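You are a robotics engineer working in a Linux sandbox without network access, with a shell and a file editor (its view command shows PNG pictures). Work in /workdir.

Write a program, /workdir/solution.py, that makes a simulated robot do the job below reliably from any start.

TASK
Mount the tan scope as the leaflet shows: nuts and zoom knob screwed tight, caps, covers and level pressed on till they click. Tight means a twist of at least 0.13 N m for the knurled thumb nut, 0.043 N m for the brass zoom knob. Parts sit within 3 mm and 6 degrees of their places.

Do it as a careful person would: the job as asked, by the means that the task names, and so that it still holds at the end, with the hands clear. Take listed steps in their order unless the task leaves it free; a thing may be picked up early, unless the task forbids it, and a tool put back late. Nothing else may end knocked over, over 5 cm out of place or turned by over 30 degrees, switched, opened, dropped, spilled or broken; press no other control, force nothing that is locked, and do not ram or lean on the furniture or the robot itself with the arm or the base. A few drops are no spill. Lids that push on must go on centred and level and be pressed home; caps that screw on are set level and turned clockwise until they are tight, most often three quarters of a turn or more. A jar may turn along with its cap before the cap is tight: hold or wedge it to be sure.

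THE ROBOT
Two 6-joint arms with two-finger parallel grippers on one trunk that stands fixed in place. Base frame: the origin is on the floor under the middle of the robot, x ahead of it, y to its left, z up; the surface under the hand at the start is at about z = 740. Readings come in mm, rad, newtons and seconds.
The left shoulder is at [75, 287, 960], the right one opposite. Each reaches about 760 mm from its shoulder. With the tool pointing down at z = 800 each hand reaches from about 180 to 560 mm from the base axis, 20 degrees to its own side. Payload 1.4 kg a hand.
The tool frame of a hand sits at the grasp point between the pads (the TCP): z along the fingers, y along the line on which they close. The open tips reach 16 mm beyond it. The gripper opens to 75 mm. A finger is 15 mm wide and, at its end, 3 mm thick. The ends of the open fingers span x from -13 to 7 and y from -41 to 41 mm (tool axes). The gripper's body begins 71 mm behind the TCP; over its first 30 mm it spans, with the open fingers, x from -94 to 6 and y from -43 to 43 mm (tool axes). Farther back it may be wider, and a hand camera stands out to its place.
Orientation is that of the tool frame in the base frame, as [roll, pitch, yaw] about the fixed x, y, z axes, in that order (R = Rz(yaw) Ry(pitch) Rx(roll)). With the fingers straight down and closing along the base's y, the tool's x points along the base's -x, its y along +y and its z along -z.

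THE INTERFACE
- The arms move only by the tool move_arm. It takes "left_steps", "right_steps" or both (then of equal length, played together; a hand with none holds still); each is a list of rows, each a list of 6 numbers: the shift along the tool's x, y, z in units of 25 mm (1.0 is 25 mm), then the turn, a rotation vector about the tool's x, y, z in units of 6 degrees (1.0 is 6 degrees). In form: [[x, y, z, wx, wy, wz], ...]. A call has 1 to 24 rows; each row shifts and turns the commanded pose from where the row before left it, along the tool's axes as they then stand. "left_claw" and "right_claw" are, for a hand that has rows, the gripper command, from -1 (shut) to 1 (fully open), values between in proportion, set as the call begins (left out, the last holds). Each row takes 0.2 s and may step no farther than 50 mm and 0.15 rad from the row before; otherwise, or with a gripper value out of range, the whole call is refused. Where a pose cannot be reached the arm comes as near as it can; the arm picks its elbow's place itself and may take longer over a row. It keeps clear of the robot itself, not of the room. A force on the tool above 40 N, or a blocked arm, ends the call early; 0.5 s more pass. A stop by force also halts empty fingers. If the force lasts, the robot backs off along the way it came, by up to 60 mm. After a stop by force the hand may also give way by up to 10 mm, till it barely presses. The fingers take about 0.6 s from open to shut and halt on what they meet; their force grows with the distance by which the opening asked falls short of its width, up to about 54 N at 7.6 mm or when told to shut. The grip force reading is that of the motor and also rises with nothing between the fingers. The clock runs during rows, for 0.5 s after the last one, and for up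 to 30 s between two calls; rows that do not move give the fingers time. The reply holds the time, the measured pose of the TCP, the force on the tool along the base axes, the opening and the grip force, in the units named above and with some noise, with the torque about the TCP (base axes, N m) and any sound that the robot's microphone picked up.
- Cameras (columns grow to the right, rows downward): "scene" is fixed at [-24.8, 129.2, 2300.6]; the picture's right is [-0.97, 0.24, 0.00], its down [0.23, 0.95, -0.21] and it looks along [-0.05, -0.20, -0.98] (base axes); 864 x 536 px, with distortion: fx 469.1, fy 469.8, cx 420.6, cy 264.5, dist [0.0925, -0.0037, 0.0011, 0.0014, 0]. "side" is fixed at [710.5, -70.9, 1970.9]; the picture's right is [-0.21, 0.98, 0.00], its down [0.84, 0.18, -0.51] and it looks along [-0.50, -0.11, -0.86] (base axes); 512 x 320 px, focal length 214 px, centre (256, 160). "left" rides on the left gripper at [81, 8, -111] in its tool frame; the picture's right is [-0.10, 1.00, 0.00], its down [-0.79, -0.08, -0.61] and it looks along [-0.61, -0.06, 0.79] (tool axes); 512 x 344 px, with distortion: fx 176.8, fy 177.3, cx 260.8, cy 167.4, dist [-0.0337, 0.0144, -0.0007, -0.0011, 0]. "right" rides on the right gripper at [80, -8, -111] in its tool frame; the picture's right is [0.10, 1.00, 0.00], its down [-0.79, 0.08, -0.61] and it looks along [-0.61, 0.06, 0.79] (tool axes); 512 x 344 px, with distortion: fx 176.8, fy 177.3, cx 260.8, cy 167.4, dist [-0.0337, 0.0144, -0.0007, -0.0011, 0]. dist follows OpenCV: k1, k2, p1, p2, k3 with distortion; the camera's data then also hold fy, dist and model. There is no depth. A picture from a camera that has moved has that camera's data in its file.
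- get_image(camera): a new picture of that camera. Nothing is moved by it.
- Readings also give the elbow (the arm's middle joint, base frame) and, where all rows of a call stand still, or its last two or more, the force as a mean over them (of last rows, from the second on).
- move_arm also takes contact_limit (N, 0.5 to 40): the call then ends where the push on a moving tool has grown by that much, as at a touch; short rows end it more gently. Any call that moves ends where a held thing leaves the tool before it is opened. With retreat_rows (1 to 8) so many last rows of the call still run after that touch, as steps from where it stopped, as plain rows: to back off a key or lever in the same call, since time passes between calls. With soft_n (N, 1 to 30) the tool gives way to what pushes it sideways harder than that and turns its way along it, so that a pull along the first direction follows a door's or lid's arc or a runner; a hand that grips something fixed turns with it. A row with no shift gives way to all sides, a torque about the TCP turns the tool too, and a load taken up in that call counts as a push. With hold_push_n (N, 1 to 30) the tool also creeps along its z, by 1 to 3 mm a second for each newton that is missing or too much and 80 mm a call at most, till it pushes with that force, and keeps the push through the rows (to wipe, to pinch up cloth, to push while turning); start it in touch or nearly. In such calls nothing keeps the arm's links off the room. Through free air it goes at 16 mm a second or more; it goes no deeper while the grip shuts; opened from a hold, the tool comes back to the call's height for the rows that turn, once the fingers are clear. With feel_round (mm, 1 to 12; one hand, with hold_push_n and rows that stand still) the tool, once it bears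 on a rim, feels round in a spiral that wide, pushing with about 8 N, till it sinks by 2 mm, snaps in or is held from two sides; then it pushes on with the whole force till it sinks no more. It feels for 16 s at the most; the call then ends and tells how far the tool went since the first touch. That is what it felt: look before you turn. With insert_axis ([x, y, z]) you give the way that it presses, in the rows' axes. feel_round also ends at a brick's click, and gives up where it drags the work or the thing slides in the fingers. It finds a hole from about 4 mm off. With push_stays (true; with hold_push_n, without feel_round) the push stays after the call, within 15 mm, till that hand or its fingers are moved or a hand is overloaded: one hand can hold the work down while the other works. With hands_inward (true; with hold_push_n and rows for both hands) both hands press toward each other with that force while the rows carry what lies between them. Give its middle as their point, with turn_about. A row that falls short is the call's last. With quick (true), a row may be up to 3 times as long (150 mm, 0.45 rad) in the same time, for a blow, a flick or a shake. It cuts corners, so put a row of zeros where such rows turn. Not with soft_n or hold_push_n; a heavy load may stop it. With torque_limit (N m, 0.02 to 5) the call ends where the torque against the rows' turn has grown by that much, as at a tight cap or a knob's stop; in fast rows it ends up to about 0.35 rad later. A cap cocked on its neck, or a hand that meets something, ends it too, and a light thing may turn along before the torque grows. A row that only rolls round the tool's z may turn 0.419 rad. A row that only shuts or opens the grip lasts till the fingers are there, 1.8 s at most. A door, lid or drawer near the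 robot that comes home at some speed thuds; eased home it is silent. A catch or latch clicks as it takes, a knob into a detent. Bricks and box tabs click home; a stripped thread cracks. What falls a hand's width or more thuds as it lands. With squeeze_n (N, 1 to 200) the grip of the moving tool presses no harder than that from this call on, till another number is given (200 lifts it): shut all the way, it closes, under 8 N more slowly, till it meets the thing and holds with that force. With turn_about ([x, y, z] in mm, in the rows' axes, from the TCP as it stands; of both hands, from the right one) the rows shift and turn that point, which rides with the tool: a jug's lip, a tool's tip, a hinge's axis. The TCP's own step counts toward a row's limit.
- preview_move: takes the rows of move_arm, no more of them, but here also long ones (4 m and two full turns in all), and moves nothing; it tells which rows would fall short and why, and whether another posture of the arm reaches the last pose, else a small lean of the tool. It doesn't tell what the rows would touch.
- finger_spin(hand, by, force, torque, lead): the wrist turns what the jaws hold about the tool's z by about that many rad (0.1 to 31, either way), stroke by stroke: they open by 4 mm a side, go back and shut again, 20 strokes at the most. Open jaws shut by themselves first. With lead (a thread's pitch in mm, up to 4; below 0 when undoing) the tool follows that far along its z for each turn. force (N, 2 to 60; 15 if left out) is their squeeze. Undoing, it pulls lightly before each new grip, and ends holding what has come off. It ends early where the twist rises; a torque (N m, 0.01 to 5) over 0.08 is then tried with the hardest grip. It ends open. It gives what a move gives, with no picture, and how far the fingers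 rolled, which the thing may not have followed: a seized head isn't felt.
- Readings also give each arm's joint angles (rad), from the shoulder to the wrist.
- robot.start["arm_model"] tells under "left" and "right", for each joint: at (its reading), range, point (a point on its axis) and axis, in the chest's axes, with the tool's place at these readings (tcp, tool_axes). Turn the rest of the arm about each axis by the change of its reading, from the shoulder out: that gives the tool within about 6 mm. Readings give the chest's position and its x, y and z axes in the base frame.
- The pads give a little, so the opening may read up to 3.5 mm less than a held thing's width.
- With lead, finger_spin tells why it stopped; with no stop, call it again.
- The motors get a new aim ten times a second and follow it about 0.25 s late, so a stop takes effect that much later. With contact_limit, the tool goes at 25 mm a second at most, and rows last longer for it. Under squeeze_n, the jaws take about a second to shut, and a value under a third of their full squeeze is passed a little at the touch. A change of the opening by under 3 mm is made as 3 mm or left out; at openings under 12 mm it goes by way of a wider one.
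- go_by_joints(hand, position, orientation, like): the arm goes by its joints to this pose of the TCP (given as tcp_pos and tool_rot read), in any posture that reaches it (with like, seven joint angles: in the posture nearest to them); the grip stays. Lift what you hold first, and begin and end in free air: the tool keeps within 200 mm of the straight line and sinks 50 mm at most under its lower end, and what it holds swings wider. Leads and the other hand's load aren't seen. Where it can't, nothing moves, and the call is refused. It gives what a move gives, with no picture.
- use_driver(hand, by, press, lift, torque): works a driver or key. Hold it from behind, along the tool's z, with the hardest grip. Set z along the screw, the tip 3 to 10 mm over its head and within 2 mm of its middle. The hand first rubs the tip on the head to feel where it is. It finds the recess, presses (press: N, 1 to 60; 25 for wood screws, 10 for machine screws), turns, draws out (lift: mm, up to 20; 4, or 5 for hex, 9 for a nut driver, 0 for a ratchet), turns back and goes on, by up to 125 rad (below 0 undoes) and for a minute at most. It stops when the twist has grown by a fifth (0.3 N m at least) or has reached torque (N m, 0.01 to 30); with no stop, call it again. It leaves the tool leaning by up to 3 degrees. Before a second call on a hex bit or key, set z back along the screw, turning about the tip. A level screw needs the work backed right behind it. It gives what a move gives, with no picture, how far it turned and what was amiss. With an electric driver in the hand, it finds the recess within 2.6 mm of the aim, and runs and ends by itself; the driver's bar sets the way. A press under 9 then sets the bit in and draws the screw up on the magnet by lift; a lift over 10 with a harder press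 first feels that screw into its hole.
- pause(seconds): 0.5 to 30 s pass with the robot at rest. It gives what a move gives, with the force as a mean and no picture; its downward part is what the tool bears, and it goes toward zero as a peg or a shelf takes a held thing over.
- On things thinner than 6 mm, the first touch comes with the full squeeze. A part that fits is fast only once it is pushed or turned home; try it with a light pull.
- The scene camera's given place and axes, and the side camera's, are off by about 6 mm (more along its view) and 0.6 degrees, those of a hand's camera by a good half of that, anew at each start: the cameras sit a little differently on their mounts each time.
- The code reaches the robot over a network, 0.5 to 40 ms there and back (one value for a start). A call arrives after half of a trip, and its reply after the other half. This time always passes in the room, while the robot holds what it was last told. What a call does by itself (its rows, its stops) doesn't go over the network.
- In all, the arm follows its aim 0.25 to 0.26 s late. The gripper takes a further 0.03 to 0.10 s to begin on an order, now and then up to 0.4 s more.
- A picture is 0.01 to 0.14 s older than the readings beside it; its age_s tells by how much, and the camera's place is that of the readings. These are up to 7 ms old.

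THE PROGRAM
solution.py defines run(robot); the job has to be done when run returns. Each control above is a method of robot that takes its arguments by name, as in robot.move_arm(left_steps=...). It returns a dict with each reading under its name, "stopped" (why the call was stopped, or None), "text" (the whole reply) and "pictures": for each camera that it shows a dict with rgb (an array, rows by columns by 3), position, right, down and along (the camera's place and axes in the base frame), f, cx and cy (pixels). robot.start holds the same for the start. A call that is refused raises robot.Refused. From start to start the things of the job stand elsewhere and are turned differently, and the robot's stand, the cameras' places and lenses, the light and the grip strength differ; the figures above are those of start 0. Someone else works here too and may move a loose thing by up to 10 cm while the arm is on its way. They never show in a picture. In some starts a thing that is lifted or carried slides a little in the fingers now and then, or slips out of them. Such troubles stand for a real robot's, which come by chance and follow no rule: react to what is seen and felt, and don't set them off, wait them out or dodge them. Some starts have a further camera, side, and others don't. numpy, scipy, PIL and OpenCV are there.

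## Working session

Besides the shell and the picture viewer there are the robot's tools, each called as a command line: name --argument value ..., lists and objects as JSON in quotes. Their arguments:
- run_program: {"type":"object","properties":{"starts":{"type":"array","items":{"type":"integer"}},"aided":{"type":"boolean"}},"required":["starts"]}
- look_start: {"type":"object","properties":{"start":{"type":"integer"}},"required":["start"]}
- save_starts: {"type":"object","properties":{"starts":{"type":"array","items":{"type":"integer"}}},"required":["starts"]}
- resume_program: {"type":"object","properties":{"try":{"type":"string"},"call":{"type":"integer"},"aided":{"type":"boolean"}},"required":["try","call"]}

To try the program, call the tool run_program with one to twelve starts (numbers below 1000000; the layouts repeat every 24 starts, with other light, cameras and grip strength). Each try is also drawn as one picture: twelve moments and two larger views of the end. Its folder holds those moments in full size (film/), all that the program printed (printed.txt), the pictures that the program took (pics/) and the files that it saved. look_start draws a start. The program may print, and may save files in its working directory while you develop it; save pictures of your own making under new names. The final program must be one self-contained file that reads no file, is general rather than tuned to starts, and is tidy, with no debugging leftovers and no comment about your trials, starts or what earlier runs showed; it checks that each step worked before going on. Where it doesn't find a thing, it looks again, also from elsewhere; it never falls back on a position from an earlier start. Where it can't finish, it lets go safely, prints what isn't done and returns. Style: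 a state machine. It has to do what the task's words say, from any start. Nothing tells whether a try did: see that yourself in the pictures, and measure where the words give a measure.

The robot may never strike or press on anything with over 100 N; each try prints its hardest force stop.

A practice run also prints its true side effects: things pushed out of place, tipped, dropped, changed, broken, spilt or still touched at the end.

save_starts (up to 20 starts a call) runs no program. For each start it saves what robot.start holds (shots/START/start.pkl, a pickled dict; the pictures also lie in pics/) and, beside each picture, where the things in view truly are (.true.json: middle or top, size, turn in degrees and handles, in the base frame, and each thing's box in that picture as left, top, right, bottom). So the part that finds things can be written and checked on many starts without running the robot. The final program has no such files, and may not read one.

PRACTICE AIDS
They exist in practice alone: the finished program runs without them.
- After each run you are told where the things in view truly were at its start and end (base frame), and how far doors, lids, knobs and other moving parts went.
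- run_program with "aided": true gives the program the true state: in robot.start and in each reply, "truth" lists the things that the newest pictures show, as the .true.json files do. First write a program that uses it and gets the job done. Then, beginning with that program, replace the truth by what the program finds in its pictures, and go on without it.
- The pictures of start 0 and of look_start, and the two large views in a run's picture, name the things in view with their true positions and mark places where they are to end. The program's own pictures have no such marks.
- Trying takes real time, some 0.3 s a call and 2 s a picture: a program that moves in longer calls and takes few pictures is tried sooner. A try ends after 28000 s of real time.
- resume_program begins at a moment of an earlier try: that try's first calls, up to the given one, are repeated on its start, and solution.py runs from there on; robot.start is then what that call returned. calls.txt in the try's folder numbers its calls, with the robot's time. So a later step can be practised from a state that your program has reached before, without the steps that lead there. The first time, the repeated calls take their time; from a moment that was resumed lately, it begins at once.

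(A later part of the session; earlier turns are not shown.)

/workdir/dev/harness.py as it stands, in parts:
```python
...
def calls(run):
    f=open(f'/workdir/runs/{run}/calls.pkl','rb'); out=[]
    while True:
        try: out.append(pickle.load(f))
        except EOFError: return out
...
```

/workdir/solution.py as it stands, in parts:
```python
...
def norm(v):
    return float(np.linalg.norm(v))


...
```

run_program --starts '[124,125,126,127,128,129,130,131,132,133,134,135]'

```text
start 124: the program ran to its end; ended at 1708 s after 1203 calls; force stops 0; side effects: none; picture: runs/034_start124/film.png
truly, at the start (base frame, mm): tan scope middle [540.0, 185.0, 789.0], turned -90.0 degrees; plain ring strap middle [471.0, -330.0, 762.0], turned 3.0 degrees; ring strap with red seat middle [366.0, -393.0, 765.0], turned 171.0 degrees; knurled thumb nut middle [357.0, -53.0, 762.0], turned 59.0 degrees; knurled thumb nut middle [266.0, -22.0, 755.0], turned -166.0 degrees; knurled thumb nut middle [468.0, -214.0, 762.0], turned 42.0 degrees; knurled thumb nut middle [553.0, -171.0, 762.0], turned -28.0 degrees; red spirit level middle [605.0, -359.0, 748.0], turned 28.0 degrees; brass zoom knob middle [410.0, -400.0, 776.0], turned -90.0 degrees; large turret cap middle [443.0, 233.0, 762.0], turned -141.0 degrees; small turret cap middle [360.0, 251.0, 766.0], turned -90.0 degrees; big lens cover middle [356.0, -194.0, 781.0], turned 0.0 degrees; small lens cover middle [371.0, 334.0, 775.0], turned 0.0 degrees; scope mount jig middle [430.0, -30.0, 789.0], turned -90.0 degrees; green work board middle [430.0, -30.0, 761.0], turned -90.0 degrees; brass rod guide middle [565.0, 495.0, 767.0], turned -90.0 degrees
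truly, at the end (base frame, mm): tan scope middle [430.0, -31.0, 815.0], turned -90.0 degrees; plain ring strap middle [429.0, 22.0, 821.0], turned 90.0 degrees; ring strap with red seat middle [430.0, -83.0, 824.0], turned -90.0 degrees; knurled thumb nut middle [458.0, 22.0, 832.0], turned 90.0 degrees; knurled thumb nut middle [401.0, -82.0, 832.0], turned 141.0 degrees; knurled thumb nut middle [459.0, -82.0, 832.0], turned 141.0 degrees; knurled thumb nut middle [400.0, 22.0, 832.0], turned -169.0 degrees; red spirit level middle [430.0, -83.0, 842.0], turned 91.0 degrees; brass zoom knob middle [428.0, 61.0, 852.0], turned -38.0 degrees; large turret cap middle [429.0, -31.0, 841.0], turned -161.0 degrees; small turret cap middle [400.0, -31.0, 811.0], turned -89.0 degrees; big lens cover middle [431.0, -191.0, 811.0], turned 0.0 degrees; small lens cover middle [428.0, 129.0, 811.0], turned 0.0 degrees; brass rod guide middle [565.0, 495.0, 767.0], turned -90.0 degrees; patch tin middle [565.0, 590.0, 767.0], turned -90.0 degrees

start 125: the program ran to its end; ended at 1742 s after 1320 calls; force stops 0; side effects: none; picture: runs/034_start125/film.png
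truly, at the start (base frame, mm): tan scope middle [540.0, 185.0, 789.0], turned -90.0 degrees; plain ring strap middle [558.0, -193.0, 762.0], turned -9.0 degrees; ring strap with red seat middle [299.0, -264.0, 765.0], turned -47.0 degrees; knurled thumb nut middle [492.0, -382.0, 762.0], turned 80.0 degrees; knurled thumb nut middle [491.0, -326.0, 762.0], turned 104.0 degrees; knurled thumb nut middle [564.0, -375.0, 762.0], turned -3.0 degrees; knurled thumb nut middle [529.0, -483.0, 750.0], turned -133.0 degrees; red spirit level middle [311.0, -379.0, 761.0], turned 65.0 degrees; brass zoom knob middle [410.0, -400.0, 776.0], turned -90.0 degrees; large turret cap middle [439.0, 176.0, 762.0], turned 38.0 degrees; small turret cap middle [360.0, 251.0, 766.0], turned -90.0 degrees; big lens cover middle [356.0, -194.0, 781.0], turned 0.0 degrees; small lens cover middle [371.0, 334.0, 775.0], turned 0.0 degrees; scope mount jig middle [430.0, -30.0, 789.0], turned -90.0 degrees; green work board middle [430.0, -30.0, 761.0], turned -90.0 degrees
truly, at the end (base frame, mm): tan scope middle [428.0, -30.0, 815.0], turned -89.0 degrees; plain ring strap middle [427.0, 21.0, 821.0], turned -89.0 degrees; ring strap with red seat middle [429.0, -83.0, 824.0], turned -89.0 degrees; knurled thumb nut middle [400.0, -83.0, 832.0], turned 117.0 degrees; knurled thumb nut middle [456.0, 23.0, 832.0], turned 138.0 degrees; knurled thumb nut middle [458.0, -81.0, 832.0], turned -175.0 degrees; knurled thumb nut middle [398.0, 21.0, 832.0], turned -81.0 degrees; red spirit level middle [429.0, -83.0, 842.0], turned 91.0 degrees; brass zoom knob middle [426.0, 62.0, 852.0], turned -39.0 degrees; large turret cap middle [428.0, -30.0, 841.0], turned 30.0 degrees; small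 turret cap middle [399.0, -30.0, 811.0], turned -89.0 degrees; big lens cover middle [431.0, -190.0, 811.0], turned 1.0 degrees; small lens cover middle [425.0, 131.0, 811.0], turned 1.0 degrees; brass rod guide middle [565.0, 495.0, 767.0], turned -90.0 degrees; patch tin middle [565.0, 590.0, 767.0], turned -90.0 degrees
Trouble: the left arm was stopped on its way

start 126: the program ran to its end; ended at 1606 s after 1126 calls; force stops 0; side effects: none; picture: runs/034_start126/film.png
truly, at the start (base frame, mm): tan scope middle [540.0, 85.0, 789.0], turned -90.0 degrees; plain ring strap middle [559.0, -255.0, 762.0], turned 36.0 degrees; ring strap with red seat middle [309.0, -143.0, 765.0], turned 162.0 degrees; knurled thumb nut middle [394.0, -366.0, 762.0], turned -15.0 degrees; knurled thumb nut middle [319.0, -217.0, 762.0], turned 61.0 degrees; knurled thumb nut middle [477.0, -529.0, 762.0], turned 35.0 degrees; knurled thumb nut middle [478.0, -357.0, 762.0], turned -22.0 degrees; red spirit level middle [307.0, -487.0, 761.0], turned 0.0 degrees; brass zoom knob middle [410.0, -500.0, 776.0], turned -90.0 degrees; large turret cap middle [557.0, -115.0, 762.0], turned -107.0 degrees; small turret cap middle [360.0, 151.0, 766.0], turned -90.0 degrees; big lens cover middle [356.0, -294.0, 781.0], turned 0.0 degrees; small lens cover middle [371.0, 234.0, 775.0], turned 0.0 degrees; scope mount jig middle [430.0, -130.0, 789.0], turned -90.0 degrees; green work board middle [430.0, -130.0, 761.0], turned -90.0 degrees
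truly, at the end (base frame, mm): tan scope middle [430.0, -129.0, 815.0], turned -88.0 degrees; plain ring strap middle [428.0, -79.0, 821.0], turned 92.0 degrees; ring strap with red seat middle [431.0, -183.0, 824.0], turned 92.0 degrees; knurled thumb nut middle [457.0, -78.0, 832.0], turned 164.0 degrees; knurled thumb nut middle [399.0, -80.0, 832.0], turned 100.0 degrees; knurled thumb nut middle [403.0, -184.0, 832.0], turned 108.0 degrees; knurled thumb nut middle [460.0, -182.0, 832.0], turned 141.0 degrees; red spirit level middle [431.0, -183.0, 842.0], turned 91.0 degrees; brass zoom knob middle [427.0, -37.0, 852.0], turned 78.0 degrees; large turret cap middle [430.0, -129.0, 841.0], turned -85.0 degrees; small turret cap middle [401.0, -130.0, 811.0], turned -88.0 degrees; big lens cover middle [435.0, -289.0, 811.0], turned 2.0 degrees; small lens cover middle [425.0, 31.0, 811.0], turned 2.0 degrees; patch tin middle [565.0, 490.0, 767.0], turned -90.0 degrees; brass rod guide middle [565.0, 395.0, 767.0], turned -90.0 degrees; scope mount jig middle [430.0, -131.0, 789.0], turned -88.0 degrees

start 127: the program ran to its end; ended at 1673 s after 1164 calls; force stops 0; side effects: none; picture: runs/034_start127/film.png
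truly, at the start (base frame, mm): tan scope middle [490.0, 135.0, 789.0], turned -90.0 degrees; plain ring strap middle [463.0, -164.0, 762.0], turned -17.0 degrees; ring strap with red seat middle [248.0, -319.0, 765.0], turned -126.0 degrees; knurled thumb nut middle [274.0, -410.0, 762.0], turned 83.0 degrees; knurled thumb nut middle [250.0, -186.0, 762.0], turned -2.0 degrees; knurled thumb nut middle [449.0, -501.0, 762.0], turned 4.0 degrees; knurled thumb nut middle [321.0, -479.0, 762.0], turned -25.0 degrees; red spirit level middle [525.0, -121.0, 761.0], turned 39.0 degrees; brass zoom knob middle [360.0, -450.0, 776.0], turned -90.0 degrees; large turret cap middle [269.0, 174.0, 762.0], turned 0.0 degrees; small turret cap middle [310.0, 201.0, 766.0], turned -90.0 degrees; big lens cover middle [306.0, -244.0, 781.0], turned 0.0 degrees; small lens cover middle [321.0, 284.0, 775.0], turned 0.0 degrees; scope mount jig middle [380.0, -80.0, 789.0], turned -90.0 degrees; green work board middle [380.0, -80.0, 761.0], turned -90.0 degrees; scope leaflet middle [696.0, -87.0, 873.0], turned -84.0 degrees
truly, at the end (base frame, mm): tan scope middle [379.0, -81.0, 815.0], turned -89.0 degrees; plain ring strap middle [378.0, -27.0, 821.0], turned -89.0 degrees; ring strap with red seat middle [379.0, -132.0, 824.0], turned -89.0 degrees; knurled thumb nut middle [408.0, -131.0, 832.0], turned 118.0 degrees; knurled thumb nut middle [350.0, -132.0, 832.0], turned 86.0 degrees; knurled thumb nut middle [407.0, -27.0, 832.0], turned 115.0 degrees; knurled thumb nut middle [349.0, -28.0, 832.0], turned 107.0 degrees; red spirit level middle [379.0, -132.0, 842.0], turned -89.0 degrees; brass zoom knob middle [378.0, 11.0, 852.0], turned 51.0 degrees; large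 turret cap middle [379.0, -81.0, 841.0], turned 163.0 degrees; small turret cap middle [350.0, -81.0, 811.0], turned -89.0 degrees; big lens cover middle [381.0, -241.0, 811.0], turned 1.0 degrees; small lens cover middle [377.0, 79.0, 811.0], turned 1.0 degrees; brass rod guide middle [515.0, 445.0, 767.0], turned -90.0 degrees; patch tin middle [515.0, 540.0, 767.0], turned -90.0 degrees; yellow spout cap middle [610.0, 465.0, 772.0], turned -90.0 degrees
Trouble: no free way for the right hand

start 128: the program ran to its end; ended at 1517 s after 1086 calls; force stops 0; side effects: none; picture: runs/034_start128/film.png
truly, at the start (base frame, mm): tan scope middle [490.0, 285.0, 789.0], turned -90.0 degrees; plain ring strap middle [245.0, -183.0, 762.0], turned -152.0 degrees; ring strap with red seat middle [472.0, -61.0, 765.0], turned -158.0 degrees; knurled thumb nut middle [536.0, 74.0, 762.0], turned -49.0 degrees; knurled thumb nut middle [447.0, -297.0, 762.0], turned 23.0 degrees; knurled thumb nut middle [378.0, -347.0, 762.0], turned -29.0 degrees; knurled thumb nut middle [438.0, -348.0, 762.0], turned 8.0 degrees; red spirit level middle [296.0, -263.0, 761.0], turned -61.0 degrees; brass zoom knob middle [360.0, -300.0, 776.0], turned -90.0 degrees; large turret cap middle [227.0, 67.0, 762.0], turned -65.0 degrees; small turret cap middle [310.0, 351.0, 766.0], turned -90.0 degrees; big lens cover middle [306.0, -94.0, 781.0], turned 0.0 degrees; small lens cover middle [321.0, 434.0, 775.0], turned 0.0 degrees; scope mount jig middle [380.0, 70.0, 789.0], turned -90.0 degrees; green work board middle [380.0, 70.0, 761.0], turned -90.0 degrees; scope leaflet middle [724.0, 157.0, 873.0], turned -74.0 degrees
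truly, at the end (base frame, mm): tan scope middle [380.0, 70.0, 815.0], turned -90.0 degrees; plain ring strap middle [379.0, 122.0, 821.0], turned -90.0 degrees; ring strap with red seat middle [380.0, 18.0, 824.0], turned -90.0 degrees; knurled thumb nut middle [350.0, 123.0, 832.0], turned 65.0 degrees; knurled thumb nut middle [351.0, 19.0, 832.0], turned -171.0 degrees; knurled thumb nut middle [409.0, 19.0, 832.0], turned -161.0 degrees; knurled thumb nut middle [408.0, 123.0, 832.0], turned 165.0 degrees; red spirit level middle [380.0, 18.0, 842.0], turned -91.0 degrees; brass zoom knob middle [380.0, 162.0, 852.0], turned 49.0 degrees; large turret cap middle [380.0, 70.0, 841.0], turned -138.0 degrees; small turret cap middle [350.0, 70.0, 811.0], turned -90.0 degrees; big lens cover middle [380.0, -90.0, 811.0], turned 0.0 degrees; small lens cover middle [379.0, 230.0, 811.0], turned 0.0 degrees; brass rod guide middle [515.0, 595.0, 767.0], turned -90.0 degrees; patch tin middle [515.0, 690.0, 767.0], turned -90.0 degrees; wooden rod handle middle [660.0, 545.0, 811.0], turned -90.0 degrees

start 129: the program ran to its end; ended at 1840 s after 1311 calls; force stops 0; side effects: none; picture: runs/034_start129/film.png
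truly, at the start (base frame, mm): tan scope middle [490.0, 185.0, 789.0], turned -90.0 degrees; plain ring strap middle [559.0, -472.0, 750.0], turned 1.0 degrees; ring strap with red seat middle [276.0, -288.0, 765.0], turned -142.0 degrees; knurled thumb nut middle [498.0, -101.0, 762.0], turned 50.0 degrees; knurled thumb nut middle [287.0, -149.0, 762.0], turned 75.0 degrees; knurled thumb nut middle [302.0, -30.0, 762.0], turned 41.0 degrees; knurled thumb nut middle [258.0, -353.0, 762.0], turned 99.0 degrees; red spirit level middle [402.0, -274.0, 761.0], turned 95.0 degrees; brass zoom knob middle [360.0, -400.0, 776.0], turned -90.0 degrees; large turret cap middle [239.0, 168.0, 762.0], turned 162.0 degrees; small turret cap middle [310.0, 251.0, 766.0], turned -90.0 degrees; big lens cover middle [306.0, -194.0, 781.0], turned 0.0 degrees; small lens cover middle [321.0, 334.0, 775.0], turned 0.0 degrees; scope mount jig middle [380.0, -30.0, 789.0], turned -90.0 degrees; green work board middle [380.0, -30.0, 761.0], turned -90.0 degrees
truly, at the end (base frame, mm): tan scope middle [379.0, -31.0, 815.0], turned -89.0 degrees; plain ring strap middle [378.0, 22.0, 821.0], turned -89.0 degrees; ring strap with red seat middle [380.0, -82.0, 824.0], turned -89.0 degrees; knurled thumb nut middle [351.0, -82.0, 832.0], turned 128.0 degrees; knurled thumb nut middle [349.0, 22.0, 832.0], turned -160.0 degrees; knurled thumb nut middle [407.0, 23.0, 832.0], turned 22.0 degrees; knurled thumb nut middle [409.0, -81.0, 832.0], turned 148.0 degrees; red spirit level middle [380.0, -82.0, 842.0], turned -90.0 degrees; brass zoom knob middle [378.0, 61.0, 852.0], turned 52.0 degrees; large turret cap middle [379.0, -31.0, 841.0], turned -30.0 degrees; small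 turret cap middle [350.0, -31.0, 811.0], turned -89.0 degrees; big lens cover middle [382.0, -191.0, 811.0], turned 1.0 degrees; small lens cover middle [377.0, 130.0, 811.0], turned -179.0 degrees; brass rod guide middle [515.0, 495.0, 767.0], turned -90.0 degrees; patch tin middle [515.0, 590.0, 767.0], turned -90.0 degrees; yellow spout cap middle [610.0, 515.0, 772.0], turned -90.0 degrees
Trouble: the large cap is held the wrong way round
Trouble: the left arm was stopped on its way
Trouble: the left arm has no room
Trouble: the left arm has no room
Trouble: the left arm was stopped on its way

start 130: the program ran to its end; ended at 1780 s after 1287 calls; force stops 0; side effects: none; picture: runs/034_start130/film.png
truly, at the start (base frame, mm): tan scope middle [490.0, 85.0, 789.0], turned -90.0 degrees; plain ring strap middle [242.0, -183.0, 762.0], turned 46.0 degrees; ring strap with red seat middle [509.0, -115.0, 765.0], turned -85.0 degrees; knurled thumb nut middle [244.0, -392.0, 762.0], turned 90.0 degrees; knurled thumb nut middle [486.0, -276.0, 762.0], turned 30.0 degrees; knurled thumb nut middle [514.0, -398.0, 762.0], turned 15.0 degrees; knurled thumb nut middle [511.0, -180.0, 762.0], turned -50.0 degrees; red spirit level middle [529.0, -338.0, 761.0], turned -54.0 degrees; brass zoom knob middle [360.0, -500.0, 776.0], turned -90.0 degrees; large turret cap middle [274.0, -61.0, 762.0], turned 43.0 degrees; small turret cap middle [310.0, 151.0, 766.0], turned -90.0 degrees; big lens cover middle [306.0, -294.0, 781.0], turned 0.0 degrees; small lens cover middle [321.0, 234.0, 775.0], turned 0.0 degrees; scope mount jig middle [380.0, -130.0, 789.0], turned -90.0 degrees; green work board middle [380.0, -130.0, 761.0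], turned -90.0 degrees; scope leaflet middle [688.0, -24.0, 873.0], turned -82.0 degrees
truly, at the end (base frame, mm): tan scope middle [376.0, -132.0, 815.0], turned -88.0 degrees; plain ring strap middle [375.0, -80.0, 821.0], turned -88.0 degrees; ring strap with red seat middle [378.0, -184.0, 824.0], turned -88.0 degrees; knurled thumb nut middle [404.0, -78.0, 832.0], turned 151.0 degrees; knurled thumb nut middle [349.0, -184.0, 832.0], turned 132.0 degrees; knurled thumb nut middle [407.0, -182.0, 832.0], turned 151.0 degrees; knurled thumb nut middle [346.0, -80.0, 832.0], turned 99.0 degrees; red spirit level middle [378.0, -184.0, 842.0], turned -89.0 degrees; brass zoom knob middle [374.0, -40.0, 852.0], turned 42.0 degrees; large turret cap middle [376.0, -132.0, 841.0], turned -130.0 degrees; small turret cap middle [347.0, -133.0, 811.0], turned -88.0 degrees; big lens cover middle [381.0, -292.0, 811.0], turned 2.0 degrees; small lens cover middle [372.0, 28.0, 811.0], turned 2.0 degrees; patch tin middle [515.0, 490.0, 767.0], turned -90.0 degrees; brass rod guide middle [515.0, 395.0, 767.0], turned -90.0 degrees; yellow spout cap middle [610.0, 415.0, 772.0], turned -90.0 degrees
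Trouble: the left arm was stopped on its way

start 131: the program ran to its end; ended at 1670 s after 1172 calls; force stops 0; side effects: none; picture: runs/034_start131/film.png
truly, at the start (base frame, mm): tan scope middle [540.0, 135.0, 789.0], turned -90.0 degrees; plain ring strap middle [396.0, -369.0, 762.0], turned -41.0 degrees; ring strap with red seat middle [560.0, -403.0, 765.0], turned -55.0 degrees; knurled thumb nut middle [267.0, -288.0, 755.0], turned 164.0 degrees; knurled thumb nut middle [302.0, -152.0, 762.0], turned 66.0 degrees; knurled thumb nut middle [250.0, -109.0, 750.0], turned -114.0 degrees; knurled thumb nut middle [541.0, -46.0, 762.0], turned -27.0 degrees; red spirit level middle [328.0, -314.0, 761.0], turned 5.0 degrees; brass zoom knob middle [410.0, -450.0, 776.0], turned -90.0 degrees; large turret cap middle [514.0, -120.0, 762.0], turned -144.0 degrees; small turret cap middle [360.0, 201.0, 766.0], turned -90.0 degrees; big lens cover middle [356.0, -244.0, 781.0], turned 0.0 degrees; small lens cover middle [371.0, 284.0, 775.0], turned 0.0 degrees; scope mount jig middle [430.0, -80.0, 789.0], turned -90.0 degrees; green work board middle [430.0, -80.0, 761.0], turned -90.0 degrees
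truly, at the end (base frame, mm): tan scope middle [428.0, -80.0, 815.0], turned -89.0 degrees; plain ring strap middle [427.0, -29.0, 821.0], turned -89.0 degrees; ring strap with red seat middle [430.0, -133.0, 824.0], turned 91.0 degrees; knurled thumb nut middle [401.0, -133.0, 832.0], turned 90.0 degrees; knurled thumb nut middle [459.0, -132.0, 832.0], turned 140.0 degrees; knurled thumb nut middle [456.0, -28.0, 832.0], turned -45.0 degrees; knurled thumb nut middle [398.0, -29.0, 832.0], turned -120.0 degrees; red spirit level middle [430.0, -133.0, 842.0], turned 91.0 degrees; brass zoom knob middle [426.0, 12.0, 852.0], turned 43.0 degrees; large turret cap middle [428.0, -80.0, 841.0], turned -104.0 degrees; small turret cap middle [399.0, -81.0, 811.0], turned -89.0 degrees; big lens cover middle [433.0, -240.0, 811.0], turned 1.0 degrees; small lens cover middle [424.0, 80.0, 811.0], turned 2.0 degrees; brass rod guide middle [565.0, 445.0, 767.0], turned -90.0 degrees; patch tin middle [565.0, 540.0, 767.0], turned -90.0 degrees

start 132: the program ran to its end; ended at 1945 s after 1477 calls; force stops 0; side effects: none; picture: runs/034_start132/film.png
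truly, at the start (base frame, mm): tan scope middle [540.0, 235.0, 789.0], turned -90.0 degrees; plain ring strap middle [411.0, -136.0, 762.0], turned -177.0 degrees; ring strap with red seat middle [386.0, -308.0, 765.0], turned 88.0 degrees; knurled thumb nut middle [292.0, -41.0, 762.0], turned 82.0 degrees; knurled thumb nut middle [295.0, -340.0, 762.0], turned 20.0 degrees; knurled thumb nut middle [462.0, -255.0, 762.0], turned 69.0 degrees; knurled thumb nut middle [455.0, -139.0, 762.0], turned 74.0 degrees; red spirit level middle [557.0, -83.0, 761.0], turned -37.0 degrees; brass zoom knob middle [410.0, -350.0, 776.0], turned -90.0 degrees; large turret cap middle [448.0, 322.0, 762.0], turned -86.0 degrees; small turret cap middle [360.0, 301.0, 766.0], turned -90.0 degrees; big lens cover middle [356.0, -144.0, 781.0], turned 0.0 degrees; small lens cover middle [371.0, 384.0, 775.0], turned 0.0 degrees; scope mount jig middle [430.0, 20.0, 789.0], turned -90.0 degrees; green work board middle [430.0, 20.0, 761.0], turned -90.0 degrees; brass rod guide middle [565.0, 545.0, 767.0], turned -90.0 degrees
truly, at the end (base frame, mm): tan scope middle [431.0, 21.0, 815.0], turned -90.0 degrees; plain ring strap middle [430.0, 73.0, 821.0], turned -90.0 degrees; ring strap with red seat middle [431.0, -32.0, 824.0], turned 90.0 degrees; knurled thumb nut middle [401.0, 72.0, 832.0], turned 66.0 degrees; knurled thumb nut middle [459.0, 72.0, 832.0], turned 168.0 degrees; knurled thumb nut middle [402.0, -32.0, 832.0], turned 110.0 degrees; knurled thumb nut middle [460.0, -32.0, 832.0], turned 138.0 degrees; red spirit level middle [431.0, -32.0, 842.0], turned -91.0 degrees; brass zoom knob middle [431.0, 113.0, 852.0], turned -42.0 degrees; large turret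 cap middle [431.0, 21.0, 841.0], turned 166.0 degrees; small turret cap middle [401.0, 21.0, 811.0], turned -90.0 degrees; big lens cover middle [431.0, -139.0, 811.0], turned 0.0 degrees; small lens cover middle [430.0, 181.0, 811.0], turned 0.0 degrees; brass rod guide middle [565.0, 545.0, 767.0], turned -90.0 degrees; patch tin middle [565.0, 640.0, 767.0], turned -90.0 degrees
Trouble: no free way for the right hand
Trouble: the zoom knob doesn't go on
Trouble: the level doesn't sit right

start 133: the program ran to its end; ended at 1948 s after 1441 calls; force stops 0; side effects: none; picture: runs/034_start133/film.png
truly, at the start (base frame, mm): tan scope middle [540.0, 285.0, 789.0], turned -90.0 degrees; plain ring strap middle [301.0, -28.0, 762.0], turned -59.0 degrees; ring strap with red seat middle [451.0, -252.0, 765.0], turned -95.0 degrees; knurled thumb nut middle [316.0, -286.0, 762.0], turned 91.0 degrees; knurled thumb nut middle [341.0, -241.0, 762.0], turned 41.0 degrees; knurled thumb nut middle [581.0, -171.0, 762.0], turned 14.0 degrees; knurled thumb nut middle [579.0, -76.0, 762.0], turned -10.0 degrees; red spirit level middle [533.0, 26.0, 761.0], turned -78.0 degrees; brass zoom knob middle [410.0, -300.0, 776.0], turned -90.0 degrees; large turret cap middle [413.0, 491.0, 762.0], turned 36.0 degrees; small turret cap middle [360.0, 351.0, 766.0], turned -90.0 degrees; big lens cover middle [356.0, -94.0, 781.0], turned 0.0 degrees; small lens cover middle [371.0, 434.0, 775.0], turned 0.0 degrees; scope mount jig middle [430.0, 70.0, 789.0], turned -90.0 degrees; green work board middle [430.0, 70.0, 761.0], turned -90.0 degrees
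truly, at the end (base frame, mm): tan scope middle [430.0, 72.0, 815.0], turned -90.0 degrees; plain ring strap middle [429.0, 123.0, 821.0], turned 90.0 degrees; ring strap with red seat middle [430.0, 19.0, 824.0], turned -90.0 degrees; knurled thumb nut middle [401.0, 18.0, 832.0], turned 18.0 degrees; knurled thumb nut middle [459.0, 19.0, 832.0], turned -171.0 degrees; knurled thumb nut middle [401.0, 122.0, 832.0], turned -164.0 degrees; knurled thumb nut middle [459.0, 123.0, 832.0], turned -179.0 degrees; red spirit level middle [430.0, 19.0, 842.0], turned -90.0 degrees; brass zoom knob middle [429.0, 164.0, 852.0], turned 40.0 degrees; large turret cap middle [430.0, 72.0, 841.0], turned -60.0 degrees; small turret cap middle [401.0, 71.0, 811.0], turned -90.0 degrees; big lens cover middle [431.0, -88.0, 811.0], turned 0.0 degrees; small lens cover middle [429.0, 232.0, 811.0], turned 0.0 degrees; brass rod guide middle [565.0, 595.0, 767.0], turned -90.0 degrees
Trouble: no free way for the right hand

start 134: the program ran to its end; ended at 1592 s after 1104 calls; force stops 0; side effects: none; picture: runs/034_start134/film.png
truly, at the start (base frame, mm): tan scope middle [490.0, 85.0, 789.0], turned -90.0 degrees; plain ring strap middle [508.0, -302.0, 762.0], turned 77.0 degrees; ring strap with red seat middle [228.0, -445.0, 765.0], turned -22.0 degrees; knurled thumb nut middle [459.0, -573.0, 750.0], turned -178.0 degrees; knurled thumb nut middle [493.0, -233.0, 762.0], turned 56.0 degrees; knurled thumb nut middle [553.0, -59.0, 750.0], turned 35.0 degrees; knurled thumb nut middle [227.0, -110.0, 762.0], turned -46.0 degrees; red spirit level middle [521.0, -472.0, 761.0], turned -64.0 degrees; brass zoom knob middle [360.0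, -500.0, 776.0], turned -90.0 degrees; large turret cap middle [233.0, -6.0, 762.0], turned 66.0 degrees; small turret cap middle [310.0, 151.0, 766.0], turned -90.0 degrees; big lens cover middle [306.0, -294.0, 781.0], turned 0.0 degrees; small lens cover middle [321.0, 234.0, 775.0], turned 0.0 degrees; scope mount jig middle [380.0, -130.0, 789.0], turned -90.0 degrees; green work board middle [380.0, -130.0, 761.0], turned -90.0 degrees
truly, at the end (base frame, mm): tan scope middle [377.0, -131.0, 815.0], turned -88.0 degrees; plain ring strap middle [375.0, -79.0, 821.0], turned 92.0 degrees; ring strap with red seat middle [379.0, -183.0, 824.0], turned 92.0 degrees; knurled thumb nut middle [404.0, -77.0, 832.0], turned 151.0 degrees; knurled thumb nut middle [408.0, -181.0, 832.0], turned 27.0 degrees; knurled thumb nut middle [346.0, -79.0, 832.0], turned -14.0 degrees; knurled thumb nut middle [350.0, -183.0, 832.0], turned 130.0 degrees; red spirit level middle [379.0, -183.0, 842.0], turned -89.0 degrees; brass zoom knob middle [373.0, -39.0, 852.0], turned 4.0 degrees; large turret cap middle [376.0, -131.0, 841.0], turned -63.0 degrees; small turret cap middle [347.0, -132.0, 811.0], turned -88.0 degrees; big lens cover middle [383.0, -291.0, 811.0], turned 2.0 degrees; small lens cover middle [371.0, 29.0, 811.0], turned 2.0 degrees; patch tin middle [515.0, 490.0, 767.0], turned -90.0 degrees; brass rod guide middle [515.0, 395.0, 767.0], turned -90.0 degrees; scope mount jig middle [377.0, -130.0, 789.0], turned -88.0 degrees
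Trouble: no free way for the left hand

start 135: the program ran to its end; ended at 1740 s after 1263 calls; force stops 0; side effects: none; picture: runs/034_start135/film.png
truly, at the start (base frame, mm): tan scope middle [540.0, 85.0, 789.0], turned -90.0 degrees; plain ring strap middle [347.0, -570.0, 750.0], turned 89.0 degrees; ring strap with red seat middle [257.0, -204.0, 753.0], turned 173.0 degrees; knurled thumb nut middle [566.0, -538.0, 762.0], turned -14.0 degrees; knurled thumb nut middle [478.0, -535.0, 762.0], turned 38.0 degrees; knurled thumb nut middle [292.0, -293.0, 762.0], turned -8.0 degrees; knurled thumb nut middle [602.0, -302.0, 750.0], turned 28.0 degrees; red spirit level middle [603.0, -227.0, 748.0], turned 116.0 degrees; brass zoom knob middle [410.0, -500.0, 776.0], turned -90.0 degrees; large turret cap middle [251.0, -115.0, 757.0], turned 87.0 degrees; small turret cap middle [360.0, 151.0, 766.0], turned -90.0 degrees; big lens cover middle [356.0, -294.0, 781.0], turned 0.0 degrees; small lens cover middle [371.0, 234.0, 775.0], turned 0.0 degrees; scope mount jig middle [430.0, -130.0, 789.0], turned -90.0 degrees; green work board middle [430.0, -130.0, 761.0], turned -90.0 degrees
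truly, at the end (base frame, mm): tan scope middle [430.0, -130.0, 815.0], turned -90.0 degrees; plain ring strap middle [430.0, -79.0, 821.0], turned -90.0 degrees; ring strap with red seat middle [431.0, -183.0, 824.0], turned 90.0 degrees; knurled thumb nut middle [402.0, -182.0, 832.0], turned 134.0 degrees; knurled thumb nut middle [459.0, -78.0, 832.0], turned 105.0 degrees; knurled thumb nut middle [460.0, -182.0, 832.0], turned 141.0 degrees; knurled thumb nut middle [401.0, -78.0, 832.0], turned 68.0 degrees; red spirit level middle [431.0, -183.0, 842.0], turned -90.0 degrees; brass zoom knob middle [430.0, -38.0, 852.0], turned -49.0 degrees; large turret cap middle [430.0, -130.0, 841.0], turned -107.0 degrees; small turret cap middle [401.0, -130.0, 811.0], turned -90.0 degrees; big lens cover middle [431.0, -290.0, 811.0], turned 0.0 degrees; small lens cover middle [430.0, 30.0, 811.0], turned 0.0 degrees; brass rod guide middle [565.0, 395.0, 767.0], turned -90.0 degrees; scope mount jig middle [430.0, -130.0, 789.0], turned -90.0 degrees
Trouble: the fingers can't get round the plain strap
```

```bash
cd /workdir; export OMP_NUM_THREADS=1; cmp solution.py bak/final_2.py && cmp solution.py runs/034_start135/solution.py && echo same; python3 - <<'E'
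import numpy as np
# true end places of run 034: scope, plain strap, red strap, level, knob, large cap, small cap, big cover, small cover
D={124:[(430,-31),(429,22),(430,-83),(430,-83),(428,61),(429,-31),(400,-31),(431,-191),(428,129)],
125:[(428,-30),(427,21),(429,-83),(429,-83),(426,62),(428,-30),(399,-30),(431,-190),(425,131)],
126:[(430,-129),(428,-79),(431,-183),(431,-183),(427,-37),(430,-129),(401,-130),(435,-289),(425,31)],
127:[(379,-81),(378,-27),(379,-132),(379,-132),(378,11),(379,-81),(350,-81),(381,-241),(377,79)],
128:[(380,70),(379,122),(380,18),(380,18),(380,162),(380,70),(350,70),(380,-90),(379,230)],
129:[(379,-31),(378,22),(380,-82),(380,-82),(378,61),(379,-31),(350,-31),(382,-191),(377,130)],
130:[(376,-132),(375,-80),(378,-184),(378,-184),(374,-40),(376,-132),(347,-133),(381,-292),(372,28)],
131:[(428,-80),(427,-29),(430,-133),(430,-133),(426,12),(428,-80),(399,-81),(433,-240),(424,80)],
132:[(431,21),(430,73),(431,-32),(431,-32),(431,113),(431,21),(401,21),(431,-139),(430,181)],
133:[(430,72),(429,123),(430,19),(430,19),(429,164),(430,72),(401,71),(431,-88),(429,232)],
134:[(377,-131),(375,-79),(379,-183),(379,-183),(373,-39),(376,-131),(347,-132),(383,-291),(371,29)],
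135:[(430,-130),(430,-79),(431,-183),(431,-183),(430,-38),(430,-130),(401,-130),(431,-290),(430,30)]}
for k,v in D.items():
    s,p,r,l,kn,lc,sc,bc,mc=map(np.array,v); y=(mc-bc)/np.linalg.norm(mc-bc); x=np.array([y[1],-y[0]]); n=np.linalg.norm
    print(k,np.round([n(s-(p+r)/2),n(l-r),n(kn-s-92.4*y),n(lc-s),n(sc-s+29*x),n(bc-s+160*y),n(mc-s-160*y)],1))
E
for s in 125 129 130; do python3 - $s <<'E'
import sys
s=sys.argv[1]; L=[l.split() for l in open(f'/workdir/runs/034_start{s}/calls.txt')]
print(s,len(L))
E
done; grep -c . runs/034_start1*/printed.txt | tr '\n' ' '
```

```text
same
124 [0.7 0.  1.2 1.  1.  0.5 0.5]
125 [1.  0.  0.5 0.  0.5 0.  1. ]
126 [2.1 0.  0.4 0.  0.1 0.1 0.1]
127 [1.6 0.  0.4 0.  0.4 0.  0. ]
128 [0.5 0.  0.5 0.  1.  0.5 0.5]
129 [1.  0.  0.6 0.  0.5 0.5 1.1]
130 [0.5 0.  0.7 0.  0.2 0.5 0.5]
131 [1.1 0.  0.7 0.  0.2 0.5 0.5]
132 [0.7 0.  0.5 0.  1.  0.5 0.5]
133 [1.1 0.  0.6 0.  0.8 0.  0. ]
134 [0.  0.  0.6 1.  1.  0.1 0.1]
135 [1.1 0.  0.5 0.  0.1 0.5 0.5]
125 1320
129 1311
130 1287
runs/034_start124/printed.txt:0 runs/034_start125/printed.txt:1 runs/034_start126/printed.txt:0 runs/034_start127/printed.txt:1 runs/034_start128/printed.txt:0 runs/034_start129/printed.txt:5 runs/034_start130/printed.txt:1 runs/034_start131/printed.txt:0 runs/034_start132/printed.txt:3 runs/034_start133/printed.txt:1 runs/034_start134/printed.txt:1 runs/034_start135/printed.txt:1 
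```

View /workdir/runs/034_start132/film.png

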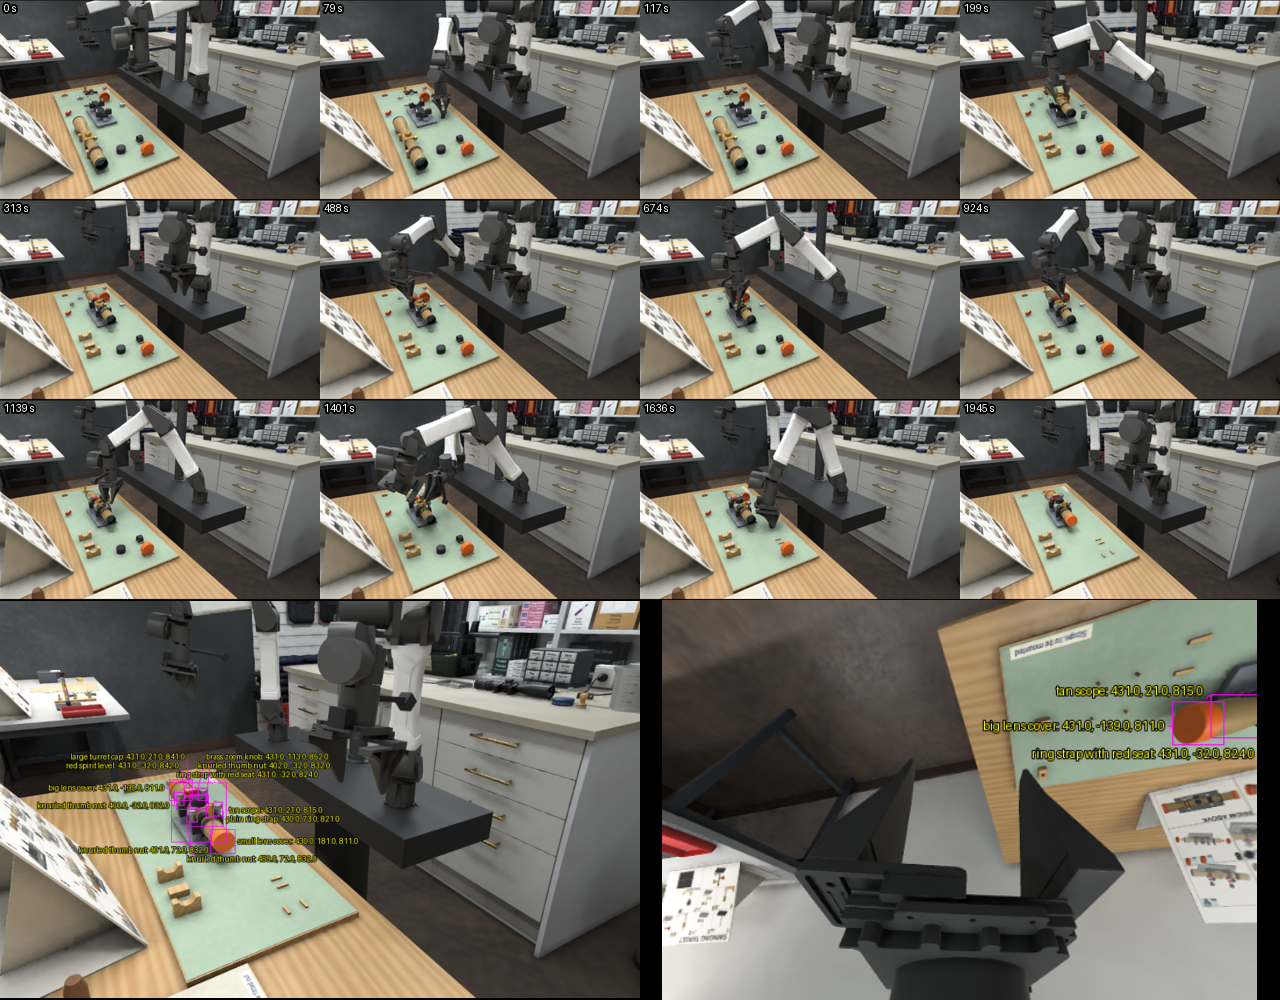

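```bash
cd /workdir; cmp solution.py bak/final_2.py && echo same; python3 -m py_compile solution.py && echo compiles; wc -l solution.py; grep -nE "open\(|pickle|truth|imwrite|np\.load|np\.save" solution.py | head; for s in 124 125 126 127 128 129 130 131 132 133 134 135; do echo "== $s"; cat runs/034_start$s/printed.txt | head -20; done
```

```text
same
compiles
3143 solution.py
== 124
== 125
Trouble: the left arm was stopped on its way
== 126
== 127
Trouble: no free way for the right hand
== 128
== 129
Trouble: the large cap is held the wrong way round
Trouble: the left arm was stopped on its way
Trouble: the left arm has no room
Trouble: the left arm has no room
Trouble: the left arm was stopped on its way
== 130
Trouble: the left arm was stopped on its way
== 131
== 132
Trouble: no free way for the right hand
Trouble: the zoom knob doesn't go on
Trouble: the level doesn't sit right
== 133
Trouble: no free way for the right hand
== 134
Trouble: no free way for the left hand
== 135
Trouble: the fingers can't get round the plain strap
```

```bash
cd /workdir; ls runs/034_start125 | head; head -5 runs/034_start125/calls.txt | cut -c1-300; grep -n "stopped on its way" solution.py; for s in 125 129 130; do echo "== $s"; grep -niE "left the|slip|thud|stopp|drop" runs/034_start$s/calls.txt | cut -c1-260 | head -30; done
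```

```text
calls.txt
film
film.png
pics
printed.txt
solution.py
1 2.3 s move_arm
2 2.3 s get_image
3 4.4 s move_arm
4 4.4 s get_image
5 7.7 s move_arm
2714:                raise Trouble("the %s arm was stopped on its way" % arm.side)
== 125
== 129
== 130
```

```bash
cd /workdir; sed -n 2690,2725p solution.py; grep -n "stopped" solution.py | head -40; ls runs/034_start125/pics | head -8; ls runs/034_start125/pics | wc -l; wc -l runs/034_start125/calls.txt; awk '{print $4}' runs/034_start125/calls.txt | sort | uniq -c
```

```text
        return self.world.other(self.arm)

    def host_of(self, step):
        return self.world.jig if step.host == "jig" else self.world.part(step.host)

    def seat_of(self, step):
        """Where a step's part is to go, once its host has been mounted."""
        before = [other for other in self.todo if other.kind == step.host]
        return (self.seat_of(before[0]) if before else self.host_of(step).pose) @ step.seat

    def to_come(self, steps):
        """The shapes and poses that some steps will add to the work."""
        return [(SHAPES[step.kind], self.seat_of(step)) for step in steps]

    def loose_parts(self):
        return [part for part in self.world.parts if part.found and part not in self.mounted.values()]

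    def ways(self, part):
        return [(arm, grip) for arm in self.world.arms for grip in grips_of(part.kind)]

    def sweep(self, arm, tool, opening=None):
        try:
            path = route(self.world, arm, tool, arm.hand.opening if opening is None else opening)
            if len(path) > 1 and not arm.sweep(path, opening=opening):
                raise Trouble("the %s arm was stopped on its way" % arm.side)
        except Trouble:
            if not arm.held or arm.grips():
                arm.mishaps.append(tool)
            raise

    def park(self, arm):
        tool = pose((270, 450 * arm.sign, 1010), hand_axes(20 * arm.sign, 10))
        try:
            if arm.miss(tool) > 50:
                self.sweep(arm, tool)
        except Trouble:
1208:        self.stopped, self.fell_short = reply.get("stopped"), "short by" in text
1249:        """Takes the commanded pose through these poses, a row or more each; False if the move was stopped."""
1261:            if self.stopped or self.fell_short:
1263:                if self.stopped and self.held:
2596:        """Rolls the hand about the part, 'pace' degrees a row; False if the twist stopped it."""
2625:            stopped = not self.swing(end, 2, torque_limit=self.thread.firm)
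2627:            stopped = not self.swing(end, 15, torque_limit=self.thread.snug, quick=True)
2631:        return stopped, start - self.yaw
2638:            stopped, gain = self.stroke(firm, count % 4 == 0 or firm and not short_strokes)
2639:            short_strokes = short_strokes + 1 if firm and stopped and gain < 15 else 0
2644:            firm = stopped or not firm and self.turned > 1.2 * expected
2649:            raise Trouble("the %s stopped short of its seat" % self.part.kind)
2714:                raise Trouble("the %s arm was stopped on its way" % arm.side)
000_left.json
000_left.png
000_right.json
000_right.png
000_scene.json
000_scene.png
000_side.json
000_side.png
498
1320 runs/034_start125/calls.txt
    245 get_image
   1075 move_arm
```

View /workdir/runs/034_start129/film.png

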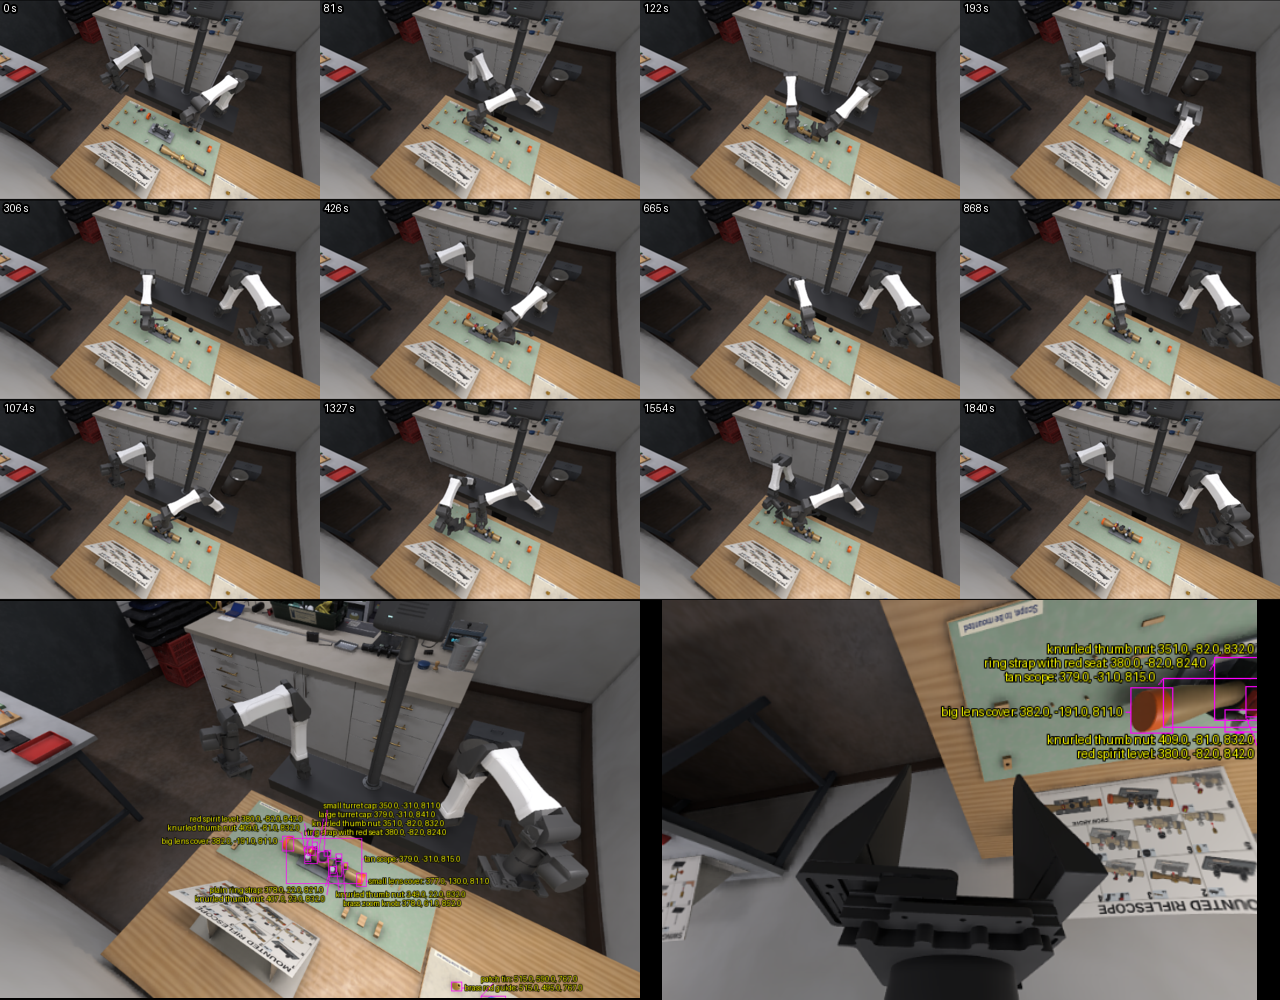

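```bash
cd /workdir; sed -n 1245,1275p solution.py; cat runs/034_start125/pics/$(ls runs/034_start125/pics | grep left.json | sed -n 5p); echo; for s in 125 129 130; do ls runs/034_start$s/pics | grep -c "left.png"; done
cat > /tmp/sheet.py <<'E'
import sys,glob,os,cv2,numpy as np,re
for s in (125,129,130):
    fs=sorted(glob.glob(f'/workdir/runs/034_start{s}/pics/*_left.png'),key=lambda f:int(os.path.basename(f).split('_')[0]))
    tiles=[]
    for f in fs:
        im=cv2.imread(f)[70:270,150:390]
        im=cv2.resize(im,(156,130),interpolation=cv2.INTER_AREA)
        cv2.putText(im,os.path.basename(f).split('_')[0],(2,12),0,0.45,(0,255,255),1)
        tiles.append(im)
    while len(tiles)%12: tiles.append(np.zeros_like(tiles[0]))
    cv2.imwrite(f'/tmp/left_{s}.png',np.vstack([np.hstack(tiles[i:i+12]) for i in range(0,len(tiles),12)]))
E
python3 /tmp/sheet.py
```

```text
            options[self.side + "_claw"] = float(np.clip(2 * opening / WIDEST - 1, -1, 1))
        self.take(self.robot.move_arm(**options))

    def drive(self, commands, rest=0, step=45.0, **options):
        """Takes the commanded pose through these poses, a row or more each; False if the move was stopped."""
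        rows = []
        for command in commands:
            start, twist = self.command, twist_between(self.command, command)
            count = math.ceil(max(norm(twist[:3]) / step, norm(twist[3:]) / (0.4 if "quick" in options else 0.14), 0.1))
            for share in np.arange(1, count + 1) / count:
                move = inverse(self.command) @ nudged(start, share * twist)
                rows.append(np.r_[move[:3, 3] / 25, rotvec(move) / (6 * DEG)].tolist())
                self.command = nudged(start, share * twist)
        rows += [STILL] * rest
        for part in np.array_split(rows, math.ceil(len(rows) / 24)):
            self.send(part.tolist(), **options)
            if self.stopped or self.fell_short:
                self.command = self.links.reading
                if self.stopped and self.held:
                    # A stop may halt fingers that have just lost their part.
                    self.fingers(0)
                return False
        return True

    def glide(self, tool, step=10.0, gain=1.0, **options):
        """Moves the tool straight to a pose, 'step' millimetres a row at most."""
        twist = gain * twist_between(self.links.reading, self.reading_at(self.joints_for(tool)))
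        count = max(math.ceil(norm(twist[:3]) / step), math.ceil(norm(twist[3:]) / (step / 100)), 1)
        return self.drive([nudged(self.command, twist * k / count) for k in range(1, count + 1)], **options)

    def miss(self, tool):
{"position": [546.4, 308.1, 881.6], "right": [0.9961, -0.0883, 0.0004], "down": [-0.046, -0.5141, 0.8565], "along": [-0.0755, -0.8532, -0.5161], "f": 176.8, "cx": 260.8, "cy": 167.4, "fy": 177.3, "dist": [-0.0337, 0.0144, -0.0007, -0.0011, 0], "model": "radial", "age_s": 0.032}
111
135
88
```

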